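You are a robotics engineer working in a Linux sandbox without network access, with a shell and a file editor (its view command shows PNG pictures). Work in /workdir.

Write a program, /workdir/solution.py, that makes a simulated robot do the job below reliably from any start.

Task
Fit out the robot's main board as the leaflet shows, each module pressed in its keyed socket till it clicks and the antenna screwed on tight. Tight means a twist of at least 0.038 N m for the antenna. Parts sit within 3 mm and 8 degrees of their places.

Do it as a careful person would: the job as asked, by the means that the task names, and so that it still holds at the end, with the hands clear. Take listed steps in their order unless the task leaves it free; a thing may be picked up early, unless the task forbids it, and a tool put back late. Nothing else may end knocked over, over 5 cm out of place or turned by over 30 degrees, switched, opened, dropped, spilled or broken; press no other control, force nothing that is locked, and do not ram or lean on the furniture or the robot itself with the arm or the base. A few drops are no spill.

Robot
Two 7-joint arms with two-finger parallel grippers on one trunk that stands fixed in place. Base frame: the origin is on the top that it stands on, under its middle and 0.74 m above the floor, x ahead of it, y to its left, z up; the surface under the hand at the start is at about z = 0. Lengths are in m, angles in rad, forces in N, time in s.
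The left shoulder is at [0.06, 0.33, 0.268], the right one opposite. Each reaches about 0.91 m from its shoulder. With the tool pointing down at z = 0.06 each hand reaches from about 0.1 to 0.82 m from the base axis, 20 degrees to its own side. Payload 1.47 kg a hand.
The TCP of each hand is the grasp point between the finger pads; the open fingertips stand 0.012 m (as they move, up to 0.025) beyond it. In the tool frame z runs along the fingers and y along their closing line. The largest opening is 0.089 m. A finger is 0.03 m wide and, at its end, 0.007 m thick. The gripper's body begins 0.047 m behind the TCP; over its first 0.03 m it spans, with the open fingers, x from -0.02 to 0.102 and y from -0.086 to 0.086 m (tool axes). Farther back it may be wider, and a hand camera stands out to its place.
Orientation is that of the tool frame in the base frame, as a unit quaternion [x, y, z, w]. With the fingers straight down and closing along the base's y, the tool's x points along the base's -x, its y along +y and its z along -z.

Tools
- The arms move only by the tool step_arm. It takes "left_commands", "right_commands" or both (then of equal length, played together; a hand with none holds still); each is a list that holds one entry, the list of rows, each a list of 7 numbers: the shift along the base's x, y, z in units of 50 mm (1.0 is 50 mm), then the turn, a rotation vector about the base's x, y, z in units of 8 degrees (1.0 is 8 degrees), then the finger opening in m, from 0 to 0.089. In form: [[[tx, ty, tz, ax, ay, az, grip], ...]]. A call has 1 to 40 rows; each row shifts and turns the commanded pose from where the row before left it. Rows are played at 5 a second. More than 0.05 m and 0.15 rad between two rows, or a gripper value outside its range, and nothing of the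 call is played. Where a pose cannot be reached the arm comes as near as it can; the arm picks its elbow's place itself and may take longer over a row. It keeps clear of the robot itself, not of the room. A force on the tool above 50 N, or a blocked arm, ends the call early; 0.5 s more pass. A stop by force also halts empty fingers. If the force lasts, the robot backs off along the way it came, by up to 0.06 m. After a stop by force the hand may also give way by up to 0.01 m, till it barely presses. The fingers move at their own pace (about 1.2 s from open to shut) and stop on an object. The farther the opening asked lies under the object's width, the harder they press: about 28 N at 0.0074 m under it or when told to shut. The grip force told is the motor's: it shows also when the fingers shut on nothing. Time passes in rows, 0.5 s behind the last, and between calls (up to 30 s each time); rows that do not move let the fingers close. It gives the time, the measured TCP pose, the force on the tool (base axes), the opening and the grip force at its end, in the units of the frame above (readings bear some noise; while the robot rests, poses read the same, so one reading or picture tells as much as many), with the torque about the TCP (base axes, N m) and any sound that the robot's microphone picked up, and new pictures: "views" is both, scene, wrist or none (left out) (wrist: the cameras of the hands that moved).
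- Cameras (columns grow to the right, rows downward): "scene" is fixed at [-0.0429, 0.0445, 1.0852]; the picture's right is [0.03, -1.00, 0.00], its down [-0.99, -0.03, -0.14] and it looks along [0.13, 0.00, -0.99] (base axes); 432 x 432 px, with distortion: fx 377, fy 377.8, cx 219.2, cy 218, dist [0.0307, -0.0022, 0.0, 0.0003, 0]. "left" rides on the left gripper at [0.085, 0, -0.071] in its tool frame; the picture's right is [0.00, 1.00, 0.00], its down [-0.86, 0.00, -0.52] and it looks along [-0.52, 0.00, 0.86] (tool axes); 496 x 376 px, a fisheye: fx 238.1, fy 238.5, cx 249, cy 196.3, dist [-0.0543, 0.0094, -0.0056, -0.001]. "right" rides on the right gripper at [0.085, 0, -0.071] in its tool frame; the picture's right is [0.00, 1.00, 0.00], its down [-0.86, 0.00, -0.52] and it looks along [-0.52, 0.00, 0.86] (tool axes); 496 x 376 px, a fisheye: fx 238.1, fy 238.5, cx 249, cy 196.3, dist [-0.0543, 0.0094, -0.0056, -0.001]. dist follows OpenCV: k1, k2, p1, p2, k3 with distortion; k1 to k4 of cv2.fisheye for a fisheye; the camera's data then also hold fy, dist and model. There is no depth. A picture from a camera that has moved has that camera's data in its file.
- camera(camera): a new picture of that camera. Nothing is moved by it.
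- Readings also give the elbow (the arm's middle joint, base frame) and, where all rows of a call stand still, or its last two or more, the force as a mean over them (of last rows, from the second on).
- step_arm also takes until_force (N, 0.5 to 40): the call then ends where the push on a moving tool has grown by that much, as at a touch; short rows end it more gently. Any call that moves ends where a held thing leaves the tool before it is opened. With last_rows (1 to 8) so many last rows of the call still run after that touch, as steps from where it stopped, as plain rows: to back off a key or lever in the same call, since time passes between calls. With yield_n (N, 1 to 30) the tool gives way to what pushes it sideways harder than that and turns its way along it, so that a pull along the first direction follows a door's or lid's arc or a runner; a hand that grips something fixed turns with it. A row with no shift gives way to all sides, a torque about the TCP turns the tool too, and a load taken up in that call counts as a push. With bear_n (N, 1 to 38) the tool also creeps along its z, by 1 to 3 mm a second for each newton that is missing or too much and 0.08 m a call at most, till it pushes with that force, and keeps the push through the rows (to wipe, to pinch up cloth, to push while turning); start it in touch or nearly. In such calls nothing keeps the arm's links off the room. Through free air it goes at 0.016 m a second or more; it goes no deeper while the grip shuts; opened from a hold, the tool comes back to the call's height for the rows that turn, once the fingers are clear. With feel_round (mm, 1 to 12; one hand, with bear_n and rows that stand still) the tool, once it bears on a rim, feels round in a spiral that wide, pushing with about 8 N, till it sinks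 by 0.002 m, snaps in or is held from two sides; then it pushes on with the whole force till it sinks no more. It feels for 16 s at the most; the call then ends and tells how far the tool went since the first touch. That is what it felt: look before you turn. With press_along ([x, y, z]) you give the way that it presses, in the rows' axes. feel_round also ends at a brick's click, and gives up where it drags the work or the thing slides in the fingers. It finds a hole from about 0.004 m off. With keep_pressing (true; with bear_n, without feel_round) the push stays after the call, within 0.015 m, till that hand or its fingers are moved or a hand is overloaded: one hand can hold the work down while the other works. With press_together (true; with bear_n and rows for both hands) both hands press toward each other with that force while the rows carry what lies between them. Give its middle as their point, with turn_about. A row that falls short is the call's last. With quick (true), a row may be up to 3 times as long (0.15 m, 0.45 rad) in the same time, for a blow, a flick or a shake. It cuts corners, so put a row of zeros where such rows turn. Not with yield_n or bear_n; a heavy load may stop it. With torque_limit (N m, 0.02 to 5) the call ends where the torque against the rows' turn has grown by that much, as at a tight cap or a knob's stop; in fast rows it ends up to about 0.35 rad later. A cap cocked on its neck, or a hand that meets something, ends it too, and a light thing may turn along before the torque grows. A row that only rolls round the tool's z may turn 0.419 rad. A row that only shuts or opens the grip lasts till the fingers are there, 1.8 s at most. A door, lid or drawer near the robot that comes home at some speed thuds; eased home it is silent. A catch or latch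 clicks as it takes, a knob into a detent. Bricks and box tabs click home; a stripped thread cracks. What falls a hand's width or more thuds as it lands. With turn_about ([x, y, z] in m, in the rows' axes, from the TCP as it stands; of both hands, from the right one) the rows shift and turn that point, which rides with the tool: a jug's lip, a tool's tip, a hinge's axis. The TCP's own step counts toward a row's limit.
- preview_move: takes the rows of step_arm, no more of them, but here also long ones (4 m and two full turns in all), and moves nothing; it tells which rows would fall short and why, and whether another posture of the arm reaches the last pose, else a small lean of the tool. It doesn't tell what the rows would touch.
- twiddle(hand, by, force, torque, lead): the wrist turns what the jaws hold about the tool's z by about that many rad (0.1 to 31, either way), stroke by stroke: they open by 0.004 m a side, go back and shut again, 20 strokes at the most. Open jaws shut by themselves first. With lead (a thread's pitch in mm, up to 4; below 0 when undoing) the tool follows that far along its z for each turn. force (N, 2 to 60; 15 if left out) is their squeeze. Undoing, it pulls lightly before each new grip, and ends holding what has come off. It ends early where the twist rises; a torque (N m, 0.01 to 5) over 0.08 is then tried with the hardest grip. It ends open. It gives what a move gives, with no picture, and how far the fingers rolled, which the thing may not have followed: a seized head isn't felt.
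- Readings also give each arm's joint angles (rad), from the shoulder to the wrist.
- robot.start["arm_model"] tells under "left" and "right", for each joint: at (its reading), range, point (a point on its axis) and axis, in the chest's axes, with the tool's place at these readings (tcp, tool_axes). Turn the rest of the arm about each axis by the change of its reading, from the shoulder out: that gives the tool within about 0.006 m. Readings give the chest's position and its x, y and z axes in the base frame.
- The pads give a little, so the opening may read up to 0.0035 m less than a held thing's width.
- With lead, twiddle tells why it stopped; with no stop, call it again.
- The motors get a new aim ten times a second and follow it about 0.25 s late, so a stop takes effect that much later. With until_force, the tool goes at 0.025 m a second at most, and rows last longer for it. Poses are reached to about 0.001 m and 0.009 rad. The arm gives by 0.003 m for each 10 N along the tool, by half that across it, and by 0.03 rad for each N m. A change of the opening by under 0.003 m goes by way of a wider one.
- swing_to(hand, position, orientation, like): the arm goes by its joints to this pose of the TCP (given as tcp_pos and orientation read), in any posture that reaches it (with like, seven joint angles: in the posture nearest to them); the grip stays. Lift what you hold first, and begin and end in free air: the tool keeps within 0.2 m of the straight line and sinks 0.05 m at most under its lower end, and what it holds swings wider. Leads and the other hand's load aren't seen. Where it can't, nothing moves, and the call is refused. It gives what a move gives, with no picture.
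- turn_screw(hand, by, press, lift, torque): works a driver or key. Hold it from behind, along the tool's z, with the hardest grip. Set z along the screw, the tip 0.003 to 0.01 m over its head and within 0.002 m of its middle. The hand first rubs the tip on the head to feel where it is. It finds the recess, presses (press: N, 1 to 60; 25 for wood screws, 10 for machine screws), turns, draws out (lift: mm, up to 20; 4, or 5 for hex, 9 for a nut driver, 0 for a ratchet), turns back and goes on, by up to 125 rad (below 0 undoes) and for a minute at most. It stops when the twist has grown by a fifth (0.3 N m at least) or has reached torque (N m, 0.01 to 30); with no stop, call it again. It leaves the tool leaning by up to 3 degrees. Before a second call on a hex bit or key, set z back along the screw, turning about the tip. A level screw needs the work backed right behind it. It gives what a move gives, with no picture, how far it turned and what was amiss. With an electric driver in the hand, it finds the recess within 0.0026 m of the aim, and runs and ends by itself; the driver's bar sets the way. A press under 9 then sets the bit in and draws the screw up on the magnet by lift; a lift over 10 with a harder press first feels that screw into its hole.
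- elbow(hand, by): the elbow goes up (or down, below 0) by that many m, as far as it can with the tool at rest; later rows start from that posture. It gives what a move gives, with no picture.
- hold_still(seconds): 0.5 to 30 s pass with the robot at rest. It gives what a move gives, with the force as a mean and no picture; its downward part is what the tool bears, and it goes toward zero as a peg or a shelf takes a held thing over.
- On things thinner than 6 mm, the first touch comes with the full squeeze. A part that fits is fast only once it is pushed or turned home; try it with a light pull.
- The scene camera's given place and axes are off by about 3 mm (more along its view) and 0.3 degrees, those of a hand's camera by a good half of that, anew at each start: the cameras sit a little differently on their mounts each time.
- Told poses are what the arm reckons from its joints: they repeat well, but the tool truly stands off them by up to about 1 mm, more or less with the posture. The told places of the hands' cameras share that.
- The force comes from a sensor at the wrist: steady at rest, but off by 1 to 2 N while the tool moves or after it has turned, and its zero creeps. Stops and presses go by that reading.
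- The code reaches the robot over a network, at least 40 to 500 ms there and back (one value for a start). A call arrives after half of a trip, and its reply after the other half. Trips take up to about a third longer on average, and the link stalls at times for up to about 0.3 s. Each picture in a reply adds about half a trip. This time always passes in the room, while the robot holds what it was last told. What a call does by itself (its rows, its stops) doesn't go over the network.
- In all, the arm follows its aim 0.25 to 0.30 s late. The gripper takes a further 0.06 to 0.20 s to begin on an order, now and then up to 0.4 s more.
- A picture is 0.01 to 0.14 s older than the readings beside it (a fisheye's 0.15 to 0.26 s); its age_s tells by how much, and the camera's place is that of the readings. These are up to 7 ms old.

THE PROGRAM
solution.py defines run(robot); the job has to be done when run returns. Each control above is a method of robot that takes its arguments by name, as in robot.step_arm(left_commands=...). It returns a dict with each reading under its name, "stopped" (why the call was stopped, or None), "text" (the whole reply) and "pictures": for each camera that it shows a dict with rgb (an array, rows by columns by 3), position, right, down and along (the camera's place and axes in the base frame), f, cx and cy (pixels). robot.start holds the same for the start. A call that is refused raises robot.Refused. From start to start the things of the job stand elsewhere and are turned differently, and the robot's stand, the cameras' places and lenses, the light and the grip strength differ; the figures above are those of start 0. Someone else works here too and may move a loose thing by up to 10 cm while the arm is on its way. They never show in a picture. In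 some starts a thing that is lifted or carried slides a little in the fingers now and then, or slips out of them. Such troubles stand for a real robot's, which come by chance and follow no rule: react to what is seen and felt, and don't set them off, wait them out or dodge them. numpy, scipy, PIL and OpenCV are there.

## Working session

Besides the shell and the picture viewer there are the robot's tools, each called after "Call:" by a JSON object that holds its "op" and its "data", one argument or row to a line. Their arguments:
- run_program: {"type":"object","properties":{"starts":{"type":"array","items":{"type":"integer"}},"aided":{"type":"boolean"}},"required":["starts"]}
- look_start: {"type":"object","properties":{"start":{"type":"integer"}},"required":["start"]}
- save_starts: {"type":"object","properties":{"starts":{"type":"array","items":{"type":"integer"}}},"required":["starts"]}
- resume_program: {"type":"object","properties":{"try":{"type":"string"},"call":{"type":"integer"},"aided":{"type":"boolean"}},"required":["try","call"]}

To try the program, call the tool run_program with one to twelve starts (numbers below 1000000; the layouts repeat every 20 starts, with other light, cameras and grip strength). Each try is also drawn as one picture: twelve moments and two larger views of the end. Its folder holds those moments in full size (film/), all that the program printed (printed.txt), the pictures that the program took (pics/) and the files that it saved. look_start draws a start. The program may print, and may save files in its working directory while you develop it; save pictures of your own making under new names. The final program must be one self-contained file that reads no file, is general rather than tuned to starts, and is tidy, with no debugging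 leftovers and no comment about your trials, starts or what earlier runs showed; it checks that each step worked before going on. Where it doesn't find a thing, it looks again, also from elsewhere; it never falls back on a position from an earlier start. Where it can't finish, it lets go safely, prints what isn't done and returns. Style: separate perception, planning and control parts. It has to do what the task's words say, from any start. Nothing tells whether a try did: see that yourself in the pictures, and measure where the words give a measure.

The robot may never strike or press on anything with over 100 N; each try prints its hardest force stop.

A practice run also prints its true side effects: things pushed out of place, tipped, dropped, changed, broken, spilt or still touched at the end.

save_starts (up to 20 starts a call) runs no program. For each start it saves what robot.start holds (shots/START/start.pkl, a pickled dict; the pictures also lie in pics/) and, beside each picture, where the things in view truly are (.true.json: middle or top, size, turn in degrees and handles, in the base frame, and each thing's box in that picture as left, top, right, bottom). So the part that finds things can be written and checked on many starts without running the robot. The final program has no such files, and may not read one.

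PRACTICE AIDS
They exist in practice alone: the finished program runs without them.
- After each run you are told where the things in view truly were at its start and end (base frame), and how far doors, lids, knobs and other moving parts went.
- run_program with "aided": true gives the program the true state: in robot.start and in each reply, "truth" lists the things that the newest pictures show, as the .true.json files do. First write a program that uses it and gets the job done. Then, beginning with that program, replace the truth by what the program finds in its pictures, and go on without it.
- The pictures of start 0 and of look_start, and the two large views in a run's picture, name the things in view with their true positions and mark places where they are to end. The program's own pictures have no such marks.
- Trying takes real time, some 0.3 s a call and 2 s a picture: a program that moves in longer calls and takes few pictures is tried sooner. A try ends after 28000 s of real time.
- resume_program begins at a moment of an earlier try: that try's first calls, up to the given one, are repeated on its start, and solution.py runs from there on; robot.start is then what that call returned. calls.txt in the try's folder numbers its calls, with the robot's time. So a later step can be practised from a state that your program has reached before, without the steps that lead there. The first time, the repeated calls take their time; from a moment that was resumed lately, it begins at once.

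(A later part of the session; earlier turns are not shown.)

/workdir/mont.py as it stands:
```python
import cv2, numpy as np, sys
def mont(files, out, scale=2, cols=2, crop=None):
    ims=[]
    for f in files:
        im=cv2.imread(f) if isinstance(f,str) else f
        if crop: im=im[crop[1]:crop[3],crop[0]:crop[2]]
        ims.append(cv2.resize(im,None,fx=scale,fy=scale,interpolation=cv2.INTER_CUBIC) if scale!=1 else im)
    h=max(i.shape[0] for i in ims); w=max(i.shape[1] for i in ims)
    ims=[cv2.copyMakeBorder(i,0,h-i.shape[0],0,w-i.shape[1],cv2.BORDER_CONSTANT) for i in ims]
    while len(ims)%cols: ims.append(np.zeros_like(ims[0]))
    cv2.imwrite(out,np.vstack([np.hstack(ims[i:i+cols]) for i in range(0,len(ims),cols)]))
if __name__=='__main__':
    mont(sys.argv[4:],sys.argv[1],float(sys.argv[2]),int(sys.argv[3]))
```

Call:
{"op": "run_program", "data": {
  "starts": [316,336,320,321,322,323,324,325,326,327,328,329]
}}

```text
start 316: the program ran to its end; ended at 4990 s after 1970 calls; force stops 0; side effects: none; picture: runs/052_start316/film.png
truly, at the start (base frame, m): gyro module middle [0.324, 0.164, 0.008], turned 120.0 degrees; processor board middle [0.043, -0.583, 0.013], turned -39.0 degrees; fuse middle [-0.04, -0.124, 0.014], turned -30.0 degrees; fuse middle [0.326, -0.137, 0.014], turned -11.0 degrees; relay middle [0.127, -0.49, 0.011], turned -31.0 degrees; capacitor middle [0.138, -0.392, 0.014], turned 58.0 degrees; capacitor middle [0.34, -0.628, 0.023], turned -164.0 degrees; driver card middle [0.154, -0.124, 0.008], turned 90.0 degrees; driver card middle [0.357, -0.08, 0.021], turned 134.0 degrees; driver card middle [0.456, -0.036, 0.021], turned -109.0 degrees; driver card middle [0.21, -0.372, 0.008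], turned 90.0 degrees; radio module middle [0.311, -0.63, 0.011], turned 0.0 degrees; antenna middle [0.202, -0.549, 0.038], turned -90.0 degrees; leaflet middle [0.505, -0.296, 0.133], turned -92.0 degrees
truly, at the end (base frame, m): processor board middle [0.234, -0.25, 0.04], turned -90.0 degrees; fuse middle [0.171, -0.214, 0.041], turned 89.0 degrees; fuse middle [0.17, -0.249, 0.041], turned -91.0 degrees; relay middle [0.172, -0.286, 0.041], turned -91.0 degrees; capacitor middle [0.294, -0.274, 0.05], turned -89.0 degrees; capacitor middle [0.294, -0.226, 0.05], turned -89.0 degrees; driver card middle [0.205, -0.313, 0.048], turned -90.0 degrees; driver card middle [0.255, -0.186, 0.048], turned -90.0 degrees; driver card middle [0.204, -0.186, 0.048], turned -90.0 degrees; driver card middle [0.255, -0.315, 0.048], turned -89.0 degrees; radio module middle [0.242, -0.25, 0.06], turned -93.0 degrees; antenna middle [0.242, -0.25, 0.095], turned -44.0 degrees
The gyro module is in its place.
The processor board is in its place.
The relay is in its place.
The fuse is in its place.
Setback: the driver card has slipped out of the fingers.
Setback: the fuse has slipped out of the fingers.
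The fuse is in its place.
The capacitor is in its place.
The capacitor is in its place.
The driver card is in its place.
Setback: the left arm was stopped on its way (out of reach).
The driver card is in its place.
The driver card is in its place.
The driver card is in its place.
Setback: the radio module has slipped out of the fingers.
The radio module is in its place.
The antenna is in its place.
The main board is fitted out.

start 336: the program ran to its end; ended at 3081 s after 2418 calls; force stops 0; side effects: none; picture: runs/052_start336/film.png
truly, at the start (base frame, m): gyro module middle [0.324, 0.164, 0.008], turned 120.0 degrees; processor board middle [0.043, -0.583, 0.013], turned -39.0 degrees; fuse middle [-0.04, -0.124, 0.014], turned -30.0 degrees; fuse middle [0.326, -0.137, 0.014], turned -11.0 degrees; relay middle [0.127, -0.49, 0.011], turned -31.0 degrees; capacitor middle [0.138, -0.392, 0.014], turned 58.0 degrees; capacitor middle [0.34, -0.628, 0.023], turned -164.0 degrees; driver card middle [0.154, -0.124, 0.008], turned 90.0 degrees; driver card middle [0.357, -0.08, 0.021], turned 134.0 degrees; driver card middle [0.456, -0.036, 0.021], turned -109.0 degrees; driver card middle [0.21, -0.372, 0.008], turned 90.0 degrees; radio module middle [0.311, -0.63, 0.011], turned 0.0 degrees; antenna middle [0.202, -0.549, 0.038], turned -90.0 degrees; leaflet middle [0.505, -0.296, 0.133], turned -92.0 degrees
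truly, at the end (base frame, m): processor board middle [0.234, -0.25, 0.04], turned -90.0 degrees; fuse middle [0.17, -0.214, 0.041], turned -90.0 degrees; fuse middle [0.17, -0.25, 0.04], turned -90.0 degrees; relay middle [0.173, -0.286, 0.041], turned -90.0 degrees; capacitor middle [0.294, -0.274, 0.05], turned -90.0 degrees; capacitor middle [0.294, -0.226, 0.05], turned -88.0 degrees; driver card middle [0.254, -0.313, 0.048], turned -90.0 degrees; driver card middle [0.255, -0.185, 0.048], turned -90.0 degrees; driver card middle [0.205, -0.186, 0.047], turned -90.0 degrees; driver card middle [0.205, -0.314, 0.047], turned -90.0 degrees; radio module middle [0.242, -0.25, 0.06], turned -92.0 degrees; antenna middle [0.242, -0.249, 0.095], turned -148.0 degrees
The gyro module is in its place.
The processor board is in its place.
Setback: the relay has slipped out of the fingers.
The relay is in its place.
The fuse is in its place.
Setback: there is nowhere to bring the fuse.
Setback: the fuse has slipped out of the fingers.
Held this way, there is no route to the seat of the fuse.
Setback: there is nowhere to bring the fuse.
Held this way, there is no route to the seat of the fuse.
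Setback: there is nowhere to bring the fuse.
The fuse is in its place.
The capacitor is in its place.
The capacitor is in its place.
The driver card is in its place.
The driver card is in its place.
The driver card is in its place.
The driver card is in its place.
Setback: the radio module has slipped out of the fingers.
The radio module is in its place.
Setback: the antenna has slipped out of the fingers.
Setback: the antenna has slid in the fingers.
The antenna is in its place.
The main board is fitted out.

start 320: the program ran to its end; ended at 1056 s after 360 calls; force stops 0; side effects: none; picture: runs/052_start320/film.png
truly, at the start (base frame, m): gyro module middle [0.034, 0.186, 0.008], turned -126.0 degrees; processor board middle [0.23, -0.395, 0.013], turned -40.0 degrees; fuse middle [0.076, 0.093, 0.014], turned 81.0 degrees; fuse middle [0.418, 0.024, 0.014], turned -80.0 degrees; relay middle [0.119, -0.186, 0.014], turned -47.0 degrees; capacitor middle [0.411, -0.085, 0.023], turned -95.0 degrees; capacitor middle [0.12, -0.033, 0.023], turned -165.0 degrees; driver card middle [0.151, 0.139, 0.021], turned -119.0 degrees; driver card middle [0.289, 0.334, 0.025], turned 107.0 degrees; driver card middle [0.289, 0.123, 0.008], turned -90.0 degrees; driver card middle [0.381, 0.114, 0.021], turned 87.0 degrees; radio module middle [0.254, -0.116, 0.014], turned -44.0 degrees; antenna middle [0.252, -0.299, 0.038], turned -90.0 degrees; leaflet middle [0.548, 0.122, 0.133], turned -87.0 degrees
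truly, at the end (base frame, m): processor board middle [0.284, 0.0, 0.04], turned -89.0 degrees; fuse middle [0.22, 0.036, 0.04], turned 90.0 degrees; fuse middle [0.22, 0.0, 0.04], turned 89.0 degrees; relay middle [0.222, -0.036, 0.041], turned -91.0 degrees; capacitor middle [0.344, -0.024, 0.05], turned -89.0 degrees; capacitor middle [0.344, 0.024, 0.05], turned -90.0 degrees; driver card middle [0.255, 0.064, 0.047], turned -89.0 degrees; driver card middle [0.304, -0.063, 0.048], turned -89.0 degrees; driver card middle [0.255, -0.064, 0.047], turned -90.0 degrees; driver card middle [0.304, 0.064, 0.048], turned -90.0 degrees; radio module middle [0.292, 0.0, 0.06], turned -92.0 degrees; antenna middle [0.291, 0.001, 0.095], turned -148.0 degrees
The gyro module is in its place.
The processor board is in its place.
The relay is in its place.
The fuse is in its place.
The fuse is in its place.
The capacitor is in its place.
The capacitor is in its place.
The driver card is in its place.
The driver card is in its place.
The driver card is in its place.
The driver card is in its place.
The radio module is in its place.
The antenna is in its place.
The main board is fitted out.

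start 321: the program ran to its end; ended at 1096 s after 409 calls; force stops 0; side effects: none; picture: runs/052_start321/film.png
truly, at the start (base frame, m): gyro module middle [0.291, -0.188, 0.012], turned -61.0 degrees; processor board middle [0.446, -0.181, 0.013], turned -140.0 degrees; fuse middle [0.428, 0.112, 0.004], turned 29.0 degrees; fuse middle [0.468, 0.285, 0.014], turned -42.0 degrees; relay middle [0.278, -0.436, 0.014], turned -101.0 degrees; capacitor middle [0.134, -0.166, 0.023], turned -178.0 degrees; capacitor middle [0.557, -0.229, 0.023], turned 63.0 degrees; driver card middle [0.228, 0.252, 0.006], turned -26.0 degrees; driver card middle [0.251, 0.176, 0.025], turned -13.0 degrees; driver card middle [0.359, 0.065, 0.021], turned -117.0 degrees; driver card middle [0.314, 0.07, 0.023], turned 17.0 degrees; radio module middle [0.202, -0.237, 0.011], turned -99.0 degrees; antenna middle [0.302, -0.349, 0.038], turned -90.0 degrees; leaflet middle [0.617, 0.039, 0.133], turned -85.0 degrees
truly, at the end (base frame, m): processor board middle [0.334, -0.05, 0.04], turned -90.0 degrees; fuse middle [0.27, -0.013, 0.041], turned 89.0 degrees; fuse middle [0.27, -0.05, 0.04], turned -90.0 degrees; relay middle [0.272, -0.086, 0.041], turned -90.0 degrees; capacitor middle [0.394, -0.026, 0.05], turned -88.0 degrees; capacitor middle [0.394, -0.074, 0.05], turned -90.0 degrees; driver card middle [0.305, -0.114, 0.047], turned -90.0 degrees; driver card middle [0.356, -0.115, 0.048], turned -90.0 degrees; driver card middle [0.355, 0.013, 0.047], turned -90.0 degrees; driver card middle [0.305, 0.013, 0.047], turned -89.0 degrees; radio module middle [0.342, -0.05, 0.06], turned -93.0 degrees; antenna middle [0.342, -0.05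, 0.094], turned 53.0 degrees
The gyro module is in its place.
The processor board is in its place.
The relay is in its place.
The fuse is in its place.
The fuse is in its place.
The capacitor is in its place.
The capacitor is in its place.
The driver card is in its place.
The driver card is in its place.
The driver card is in its place.
The driver card is in its place.
The radio module is in its place.
The antenna is in its place.
The main board is fitted out.

start 322: the program ran to its end; ended at 1487 s after 496 calls; force stops 0; side effects: none; picture: runs/052_start322/film.png
truly, at the start (base frame, m): gyro module middle [0.016, 0.108, 0.008], turned 66.0 degrees; processor board middle [0.324, -0.277, 0.015], turned 178.0 degrees; fuse middle [0.109, 0.19, 0.004], turned -97.0 degrees; fuse middle [0.168, 0.112, 0.014], turned 154.0 degrees; relay middle [0.173, -0.406, 0.014], turned -113.0 degrees; capacitor middle [0.026, -0.248, 0.023], turned -25.0 degrees; capacitor middle [0.354, -0.128, 0.023], turned -73.0 degrees; driver card middle [0.228, 0.12, 0.011], turned 84.0 degrees; driver card middle [0.352, 0.355, 0.021], turned 170.0 degrees; driver card middle [0.084, 0.005, 0.021], turned 37.0 degrees; driver card middle [0.081, 0.166, 0.021], turned -136.0 degrees; radio module middle [0.218, -0.413, 0.013], turned -167.0 degrees; antenna middle [0.202, -0.299, 0.038], turned -90.0 degrees; leaflet middle [0.495, 0.014, 0.133], turned -91.0 degrees
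truly, at the end (base frame, m): processor board middle [0.234, 0.0, 0.04], turned -90.0 degrees; fuse middle [0.17, 0.036, 0.041], turned 91.0 degrees; fuse middle [0.17, 0.0, 0.04], turned -90.0 degrees; relay middle [0.172, -0.036, 0.041], turned -90.0 degrees; capacitor middle [0.294, -0.024, 0.05], turned -89.0 degrees; capacitor middle [0.294, 0.024, 0.05], turned -89.0 degrees; driver card middle [0.205, 0.064, 0.047], turned -90.0 degrees; driver card middle [0.205, -0.063, 0.048], turned -90.0 degrees; driver card middle [0.255, -0.064, 0.048], turned -89.0 degrees; driver card middle [0.254, 0.065, 0.048], turned -90.0 degrees; radio module middle [0.242, 0.0, 0.06], turned -93.0 degrees; antenna middle [0.242, 0.0, 0.094], turned 149.0 degrees
Setback: the gyro module has slipped out of the fingers.
The gyro module is in its place.
The processor board is in its place.
The relay is in its place.
The fuse is in its place.
The fuse is in its place.
The capacitor is in its place.
The capacitor is in its place.
The driver card is in its place.
The driver card is in its place.
The driver card is in its place.
Setback: the driver card has slipped out of the fingers.
The driver card is in its place.
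The radio module is in its place.
The antenna is in its place.
The main board is fitted out.

start 323: the program ran to its end; ended at 973 s after 353 calls; force stops 0; side effects: none; picture: runs/052_start323/film.png
truly, at the start (base frame, m): gyro module middle [0.209, -0.117, 0.008], turned 124.0 degrees; processor board middle [0.214, -0.438, 0.013], turned 107.0 degrees; fuse middle [0.366, 0.06, 0.007], turned 179.0 degrees; fuse middle [0.47, 0.118, 0.014], turned 94.0 degrees; relay middle [0.21, -0.248, 0.014], turned 33.0 degrees; capacitor middle [0.319, 0.069, 0.023], turned 135.0 degrees; capacitor middle [0.476, -0.245, 0.023], turned 142.0 degrees; driver card middle [0.079, 0.149, 0.021], turned -86.0 degrees; driver card middle [0.441, 0.301, 0.021], turned 111.0 degrees; driver card middle [0.45, 0.238, 0.021], turned 146.0 degrees; driver card middle [0.161, 0.042, 0.021], turned -147.0 degrees; radio module middle [0.161, -0.037, 0.013], turned -175.0 degrees; antenna middle [0.302, -0.349, 0.038], turned -90.0 degrees; leaflet middle [0.627, 0.016, 0.133], turned -86.0 degrees
truly, at the end (base frame, m): processor board middle [0.334, -0.05, 0.04], turned -90.0 degrees; fuse middle [0.27, -0.014, 0.041], turned -91.0 degrees; fuse middle [0.27, -0.05, 0.04], turned 90.0 degrees; relay middle [0.272, -0.086, 0.041], turned -89.0 degrees; capacitor middle [0.394, -0.026, 0.05], turned -88.0 degrees; capacitor middle [0.394, -0.074, 0.05], turned -90.0 degrees; driver card middle [0.355, -0.115, 0.048], turned -90.0 degrees; driver card middle [0.304, -0.113, 0.048], turned -90.0 degrees; driver card middle [0.305, 0.014, 0.047], turned -90.0 degrees; driver card middle [0.355, 0.014, 0.047], turned -90.0 degrees; radio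 module middle [0.342, -0.05, 0.06], turned -93.0 degrees; antenna middle [0.342, -0.05, 0.095], turned 23.0 degrees
The gyro module is in its place.
The processor board is in its place.
The relay is in its place.
The fuse is in its place.
The fuse is in its place.
The capacitor is in its place.
Setback: the capacitor is not as it was seen before.
The capacitor is in its place.
The driver card is in its place.
The driver card is in its place.
The driver card is in its place.
The driver card is in its place.
The radio module is in its place.
The antenna is in its place.
The main board is fitted out.

start 324: the program ran to its end; ended at 1154 s after 443 calls; force stops 0; side effects: none; picture: runs/052_start324/film.png
truly, at the start (base frame, m): gyro module middle [0.22, 0.033, 0.008], turned 40.0 degrees; processor board middle [0.312, -0.673, 0.013], turned 126.0 degrees; fuse middle [0.384, -0.132, 0.004], turned 9.0 degrees; fuse middle [0.121, 0.005, 0.014], turned 107.0 degrees; relay middle [0.162, -0.239, 0.014], turned 78.0 degrees; capacitor middle [0.37, -0.369, 0.023], turned 52.0 degrees; capacitor middle [0.125, -0.584, 0.023], turned -85.0 degrees; driver card middle [0.226, -0.04, 0.021], turned 81.0 degrees; driver card middle [0.477, -0.068, 0.021], turned 44.0 degrees; driver card middle [0.541, 0.012, 0.021], turned 12.0 degrees; driver card middle [0.142, -0.182, 0.021], turned -150.0 degrees; radio module middle [0.187, -0.358, 0.013], turned -94.0 degrees; antenna middle [0.302, -0.549, 0.038], turned -90.0 degrees; leaflet middle [0.628, -0.266, 0.133], turned -85.0 degrees
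truly, at the end (base frame, m): gyro module middle [0.334, -0.25, 0.034], turned -90.0 degrees; processor board middle [0.334, -0.25, 0.04], turned -90.0 degrees; fuse middle [0.27, -0.249, 0.041], turned -89.0 degrees; fuse middle [0.27, -0.214, 0.041], turned -92.0 degrees; relay middle [0.272, -0.286, 0.041], turned -90.0 degrees; capacitor middle [0.394, -0.226, 0.05], turned -89.0 degrees; capacitor middle [0.394, -0.274, 0.05], turned -89.0 degrees; driver card middle [0.305, -0.315, 0.048], turned -89.0 degrees; driver card middle [0.305, -0.186, 0.048], turned -90.0 degrees; driver card middle [0.355, -0.314, 0.047], turned -90.0 degrees; driver card middle [0.356, -0.187, 0.048], turned -90.0 degrees; radio module middle [0.342, -0.25, 0.06], turned -93.0 degrees; antenna middle [0.342, -0.25, 0.095], turned -29.0 degrees
The gyro module is in its place.
The processor board is in its place.
The relay is in its place.
The fuse is in its place.
The fuse is in its place.
The capacitor is in its place.
The capacitor is in its place.
The driver card is in its place.
Setback: the driver card has slid in the fingers.
The driver card is in its place.
Setback: the driver card has slipped out of the fingers.
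The driver card is in its place.
Setback: the driver card has slipped out of the fingers.
The driver card is in its place.
The radio module is in its place.
The antenna is in its place.
The main board is fitted out.

start 325: the program ran to its end; ended at 937 s after 318 calls; force stops 0; side effects: none; picture: runs/052_start325/film.png
truly, at the start (base frame, m): gyro module middle [0.227, -0.169, 0.008], turned -60.0 degrees; processor board middle [0.17, -0.36, 0.013], turned 67.0 degrees; fuse middle [0.124, 0.196, 0.014], turned -70.0 degrees; fuse middle [0.408, 0.182, 0.014], turned -12.0 degrees; relay middle [0.425, -0.243, 0.014], turned 64.0 degrees; capacitor middle [0.299, -0.449, 0.023], turned 101.0 degrees; capacitor middle [0.238, -0.489, 0.023], turned -70.0 degrees; driver card middle [0.411, 0.282, 0.021], turned -97.0 degrees; driver card middle [0.091, -0.003, 0.021], turned 45.0 degrees; driver card middle [0.275, 0.077, 0.021], turned 94.0 degrees; driver card middle [0.324, 0.332, 0.021], turned -58.0 degrees; radio module middle [0.36, -0.467, 0.013], turned 94.0 degrees; antenna middle [0.252, -0.349, 0.038], turned -90.0 degrees; leaflet middle [0.569, 0.016, 0.133], turned -85.0 degrees
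truly, at the end (base frame, m): processor board middle [0.284, -0.05, 0.04], turned -90.0 degrees; fuse middle [0.22, -0.049, 0.041], turned 90.0 degrees; fuse middle [0.22, -0.014, 0.04], turned -90.0 degrees; relay middle [0.222, -0.086, 0.041], turned -90.0 degrees; capacitor middle [0.344, -0.026, 0.05], turned -89.0 degrees; capacitor middle [0.344, -0.074, 0.05], turned -90.0 degrees; driver card middle [0.254, -0.113, 0.048], turned -90.0 degrees; driver card middle [0.305, -0.114, 0.048], turned -89.0 degrees; driver card middle [0.305, 0.013, 0.048], turned -90.0 degrees; driver card middle [0.255, 0.014, 0.047], turned -89.0 degrees; radio module middle [0.292, -0.05, 0.06], turned -93.0 degrees; antenna middle [0.292, -0.05, 0.095], turned -153.0 degrees
The gyro module is in its place.
The processor board is in its place.
The relay is in its place.
The fuse is in its place.
The fuse is in its place.
The capacitor is in its place.
The capacitor is in its place.
The driver card is in its place.
The driver card is in its place.
The driver card is in its place.
The driver card is in its place.
The radio module is in its place.
The antenna is in its place.
The main board is fitted out.

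start 326: the program ran to its end; ended at 952 s after 332 calls; force stops 0; side effects: none; picture: runs/052_start326/film.png
truly, at the start (base frame, m): gyro module middle [0.5, 0.219, 0.008], turned 159.0 degrees; processor board middle [0.164, -0.257, 0.013], turned -126.0 degrees; fuse middle [0.43, 0.214, 0.004], turned 92.0 degrees; fuse middle [0.481, 0.302, 0.014], turned -21.0 degrees; relay middle [0.479, -0.184, 0.014], turned -171.0 degrees; capacitor middle [0.195, -0.003, 0.012], turned 56.0 degrees; capacitor middle [0.283, -0.435, 0.023], turned 94.0 degrees; driver card middle [0.144, 0.203, 0.021], turned 137.0 degrees; driver card middle [0.163, 0.294, 0.021], turned -87.0 degrees; driver card middle [0.218, 0.102, 0.021], turned 157.0 degrees; driver card middle [0.205, 0.245, 0.021], turned 20.0 degrees; radio module middle [0.462, -0.096, 0.013], turned 115.0 degrees; antenna middle [0.302, -0.349, 0.038], turned -90.0 degrees; leaflet middle [0.634, -0.051, 0.133], turned -95.0 degrees
truly, at the end (base frame, m): processor board middle [0.334, -0.05, 0.04], turned -90.0 degrees; fuse middle [0.27, -0.014, 0.04], turned -89.0 degrees; capacitor middle [0.394, -0.074, 0.05], turned -89.0 degrees; capacitor middle [0.394, -0.026, 0.05], turned -90.0 degrees; driver card middle [0.355, -0.115, 0.048], turned -90.0 degrees; driver card middle [0.305, -0.114, 0.047], turned -90.0 degrees; driver card middle [0.355, 0.014, 0.047], turned -90.0 degrees; driver card middle [0.305, 0.014, 0.047], turned -90.0 degrees; radio module middle [0.342, -0.05, 0.06], turned -90.0 degrees; antenna middle [0.342, -0.05, 0.095], turned -41.0 degrees
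The gyro module is in its place.
The processor board is in its place.
The relay is in its place.
The fuse is in its place.
The fuse is in its place.
The capacitor is in its place.
The capacitor is in its place.
The driver card is in its place.
The driver card is in its place.
The driver card is in its place.
The driver card is in its place.
The radio module is in its place.
The antenna is in its place.
The main board is fitted out.

start 327: the program ran to its end; ended at 1603 s after 550 calls; force stops 0; side effects: none; picture: runs/052_start327/film.png
truly, at the start (base frame, m): gyro module middle [0.186, 0.08, 0.008], turned -141.0 degrees; processor board middle [0.341, -0.474, 0.013], turned -76.0 degrees; fuse middle [0.23, 0.32, 0.014], turned -12.0 degrees; fuse middle [0.311, 0.058, 0.014], turned -171.0 degrees; relay middle [0.431, -0.265, 0.011], turned -92.0 degrees; capacitor middle [0.179, -0.126, 0.023], turned 56.0 degrees; capacitor middle [0.464, -0.103, 0.023], turned 165.0 degrees; driver card middle [0.089, 0.132, 0.021], turned 49.0 degrees; driver card middle [0.435, 0.217, 0.006], turned -177.0 degrees; driver card middle [0.457, 0.326, 0.021], turned -113.0 degrees; driver card middle [0.462, 0.193, 0.021], turned 122.0 degrees; radio module middle [0.336, -0.163, 0.011], turned 73.0 degrees; antenna middle [0.302, -0.349, 0.038], turned -90.0 degrees; leaflet middle [0.61, 0.018, 0.133], turned -90.0 degrees
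truly, at the end (base frame, m): processor board middle [0.334, -0.05, 0.04], turned -90.0 degrees; fuse middle [0.27, -0.049, 0.041], turned 90.0 degrees; fuse middle [0.311, 0.058, 0.014], turned -171.0 degrees; relay middle [0.273, -0.086, 0.041], turned -90.0 degrees; capacitor middle [0.179, -0.126, 0.023], turned 56.0 degrees; capacitor middle [0.464, -0.103, 0.023], turned 165.0 degrees; driver card middle [0.089, 0.132, 0.021], turned 49.0 degrees; radio module middle [0.336, -0.163, 0.011], turned 73.0 degrees; antenna middle [0.302, -0.349, 0.038], turned -90.0 degrees
The gyro module is in its place.
Setback: something nearby has moved.
The processor board is in its place.
The relay is in its place.
The fuse is in its place.
Setback: there is no way to take hold of the fuse.
Setback: there is no way to take hold of the fuse.
Setback: there is no way to take hold of the fuse.
Setback: there is no way to take hold of the fuse.
Setback: there is no way to take hold of the fuse.
Setback: there is no way to take hold of the fuse.
Setback: there is no way to take hold of the fuse.
Giving up: there is no way to take hold of the fuse.
Not done: 1 x fuse, 2 x capacitor, 4 x driver card, 1 x radio module, 1 x antenna, tightening the antenna.

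start 328: the program ran to its end; ended at 969 s after 345 calls; force stops 0; side effects: none; picture: runs/052_start328/film.png
truly, at the start (base frame, m): gyro module middle [0.175, 0.147, 0.008], turned 36.0 degrees; processor board middle [0.447, -0.2, 0.013], turned 92.0 degrees; fuse middle [0.308, 0.381, 0.018], turned 4.0 degrees; fuse middle [0.182, 0.062, 0.014], turned -166.0 degrees; relay middle [0.156, -0.245, 0.014], turned 30.0 degrees; capacitor middle [0.17, -0.051, 0.023], turned -65.0 degrees; capacitor middle [0.576, -0.203, 0.023], turned -65.0 degrees; driver card middle [0.241, 0.313, 0.023], turned -98.0 degrees; driver card middle [0.427, 0.19, 0.021], turned 178.0 degrees; driver card middle [0.435, 0.317, 0.006], turned 46.0 degrees; driver card middle [0.427, 0.367, 0.008], turned 0.0 degrees; radio module middle [0.106, -0.158, 0.013], turned 77.0 degrees; antenna middle [0.302, -0.249, 0.038], turned -90.0 degrees; leaflet middle [0.6, 0.114, 0.133], turned -79.0 degrees
truly, at the end (base frame, m): processor board middle [0.334, 0.05, 0.04], turned -90.0 degrees; fuse middle [0.27, 0.086, 0.04], turned 90.0 degrees; fuse middle [0.27, 0.05, 0.041], turned -90.0 degrees; relay middle [0.272, 0.014, 0.041], turned -90.0 degrees; capacitor middle [0.394, 0.074, 0.05], turned -90.0 degrees; capacitor middle [0.394, 0.026, 0.05], turned -89.0 degrees; driver card middle [0.305, 0.114, 0.047], turned -90.0 degrees; driver card middle [0.355, 0.113, 0.048], turned -90.0 degrees; driver card middle [0.354, -0.014, 0.048], turned -90.0 degrees; driver card middle [0.305, -0.013, 0.048], turned -90.0 degrees; radio module middle [0.342, 0.05, 0.06], turned -92.0 degrees; antenna middle [0.341, 0.05, 0.095], turned 90.0 degrees
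The gyro module is in its place.
The processor board is in its place.
Setback: something nearby has moved.
The relay is in its place.
The fuse is in its place.
The fuse is in its place.
The capacitor is in its place.
The capacitor is in its place.
The driver card is in its place.
The driver card is in its place.
The driver card is in its place.
The driver card is in its place.
The radio module is in its place.
The antenna is in its place.
The main board is fitted out.

start 329: the program ran to its end; ended at 846 s after 278 calls; force stops 0; side effects: none; picture: runs/052_start329/film.png
truly, at the start (base frame, m): gyro module middle [0.393, -0.079, 0.008], turned 95.0 degrees; processor board middle [0.504, -0.228, 0.013], turned 95.0 degrees; fuse middle [0.091, 0.189, 0.014], turned -119.0 degrees; fuse middle [0.461, 0.206, 0.014], turned -135.0 degrees; relay middle [0.253, -0.098, 0.018], turned -95.0 degrees; capacitor middle [0.164, -0.107, 0.023], turned -83.0 degrees; capacitor middle [0.183, 0.034, 0.023], turned -39.0 degrees; driver card middle [0.523, 0.341, 0.021], turned 15.0 degrees; driver card middle [0.467, 0.098, 0.021], turned -172.0 degrees; driver card middle [0.195, 0.126, 0.021], turned 102.0 degrees; driver card middle [0.129, 0.139, 0.021], turned 35.0 degrees; radio module middle [0.479, -0.026, 0.013], turned -85.0 degrees; antenna middle [0.302, -0.249, 0.038], turned -90.0 degrees; leaflet middle [0.636, 0.063, 0.133], turned -98.0 degrees
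truly, at the end (base frame, m): processor board middle [0.334, 0.05, 0.04], turned -90.0 degrees; fuse middle [0.27, 0.05, 0.04], turned -90.0 degrees; fuse middle [0.27, 0.086, 0.04], turned -90.0 degrees; relay middle [0.272, 0.014, 0.041], turned -90.0 degrees; capacitor middle [0.394, 0.026, 0.05], turned -89.0 degrees; capacitor middle [0.394, 0.074, 0.05], turned -89.0 degrees; driver card middle [0.304, -0.013, 0.048], turned -90.0 degrees; driver card middle [0.355, -0.014, 0.047], turned -90.0 degrees; driver card middle [0.354, 0.113, 0.048], turned -90.0 degrees; driver card middle [0.305, 0.113, 0.048], turned -90.0 degrees; radio module middle [0.342, 0.05, 0.06], turned -93.0 degrees; antenna middle [0.342, 0.05, 0.095], turned 93.0 degrees
The gyro module is in its place.
The processor board is in its place.
The relay is in its place.
The fuse is in its place.
The fuse is in its place.
The capacitor is in its place.
The capacitor is in its place.
The driver card is in its place.
The driver card is in its place.
The driver card is in its place.
The driver card is in its place.
The radio module is in its place.
The antenna is in its place.
The main board is fitted out.
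```

```bash
cd /workdir && cmp solution.py final_v5.py && cat t40.py && ls runs/052_start327 | head && cat runs/052_start327/printed.txt | tail -20
```

```text
import json,glob,cv2,numpy as np,sys
from mont import mont
from core import *
seats={308:(.334,.05),310:(.284,-.05),311:(.334,-.05),312:(.334,-.05),313:(.284,-.1),314:(.334,.15),315:(.284,-.1),317:(.334,.15),318:(.334,-.05),319:(.284,0)}
A=[];B=[]
for s,(x,y) in seats.items():
    fs=sorted([f for f in glob.glob(f'runs/051_start{s}/pics/*.json') if 'scene' not in f and 'true' not in f],key=lambda f:int(f.split('/')[-1].split('_')[0]))
    rows=[]
    for f in fs:
        j=json.load(open(f)); p=np.array(j['position']); R=np.array([j['right'],j['down'],j['along']])
        tcp=(Pose(R.T,p)@CAMERA_MOUNT.inverse).p
        rows.append((f,tcp,p,R,j))
    def crop(r,spot,half):
        f,tcp,p,R,j=r; l=R@(np.array(spot)-p); th=math.atan2(norm(l[:2]),l[2]); u=l[:2]/norm(l[:2])*th*j['f']+(j['cx'],j['cy'])
        im=cv2.imread(f.replace('.json','.png')); im=cv2.getRectSubPix(im,(2*half,2*half),tuple(map(float,u))); im=cv2.resize(im,(280,280),interpolation=cv2.INTER_CUBIC)
        cv2.putText(im,str(s),(4,18),0,.6,(0,255,255),2); return im
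    over=[i for i,r in enumerate(rows) if norm(r[1][:2]-(x,y))<.04 and r[1][2]<.11]
    # gyro: picture after release = second picture over the seat
    A.append(crop(rows[over[1]],(x,y,.04),50)); B.append(crop(rows[-1],(x,y,.05),130))
mont(A+B,'v/b.png',1,5)
calls.txt
film
film.png
pics
printed.txt
solution.py
The gyro module is in its place.
Setback: something nearby has moved.
The processor board is in its place.
The relay is in its place.
The fuse is in its place.
Setback: there is no way to take hold of the fuse.
Setback: there is no way to take hold of the fuse.
Setback: there is no way to take hold of the fuse.
Setback: there is no way to take hold of the fuse.
Setback: there is no way to take hold of the fuse.
Setback: there is no way to take hold of the fuse.
Setback: there is no way to take hold of the fuse.
Giving up: there is no way to take hold of the fuse.
Not done: 1 x fuse, 2 x capacitor, 4 x driver card, 1 x radio module, 1 x antenna, tightening the antenna.
```

View /workdir/runs/052_start327/film.png

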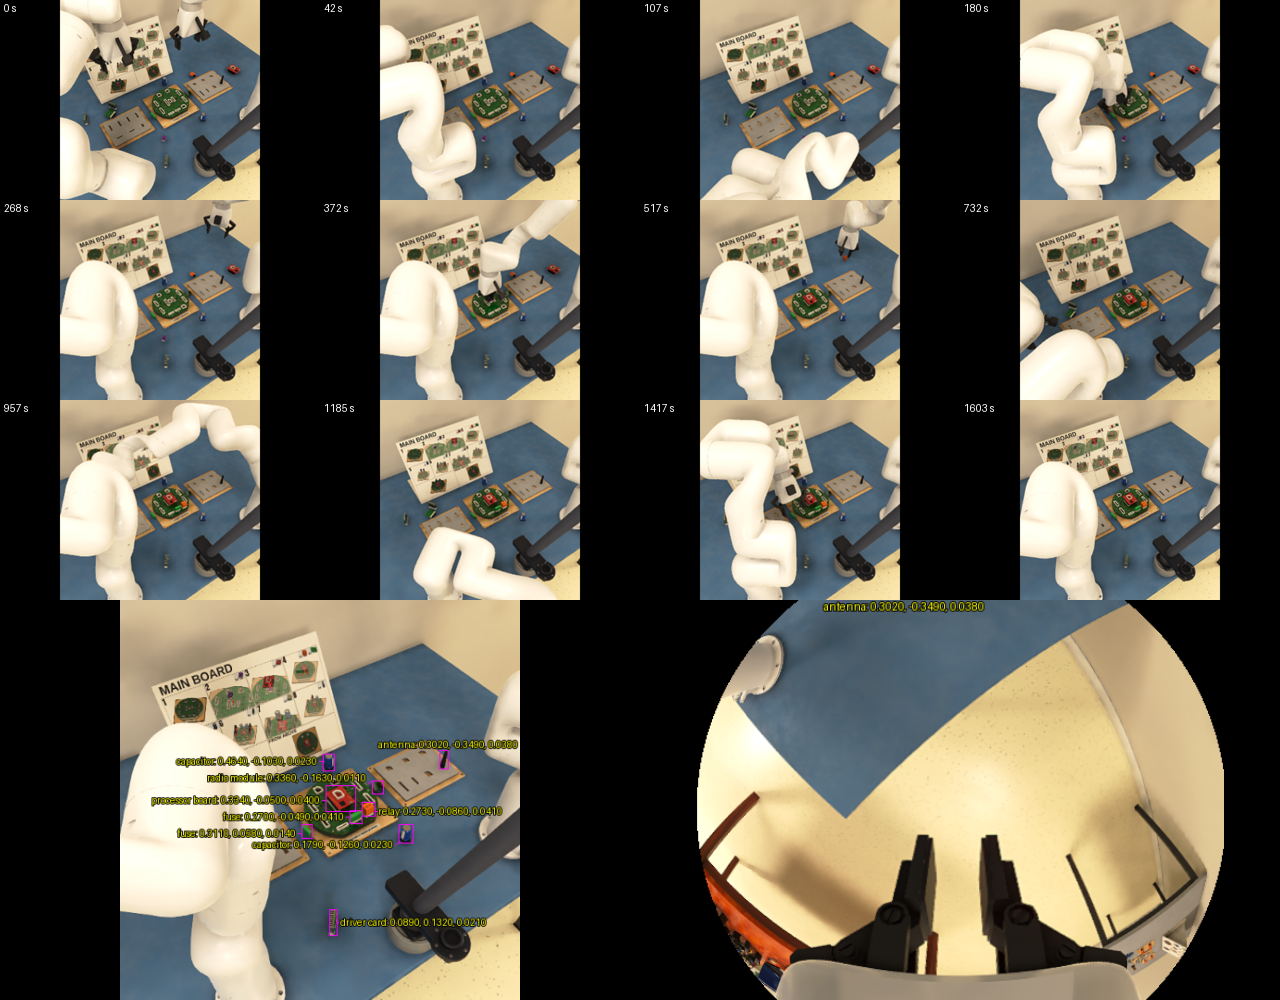

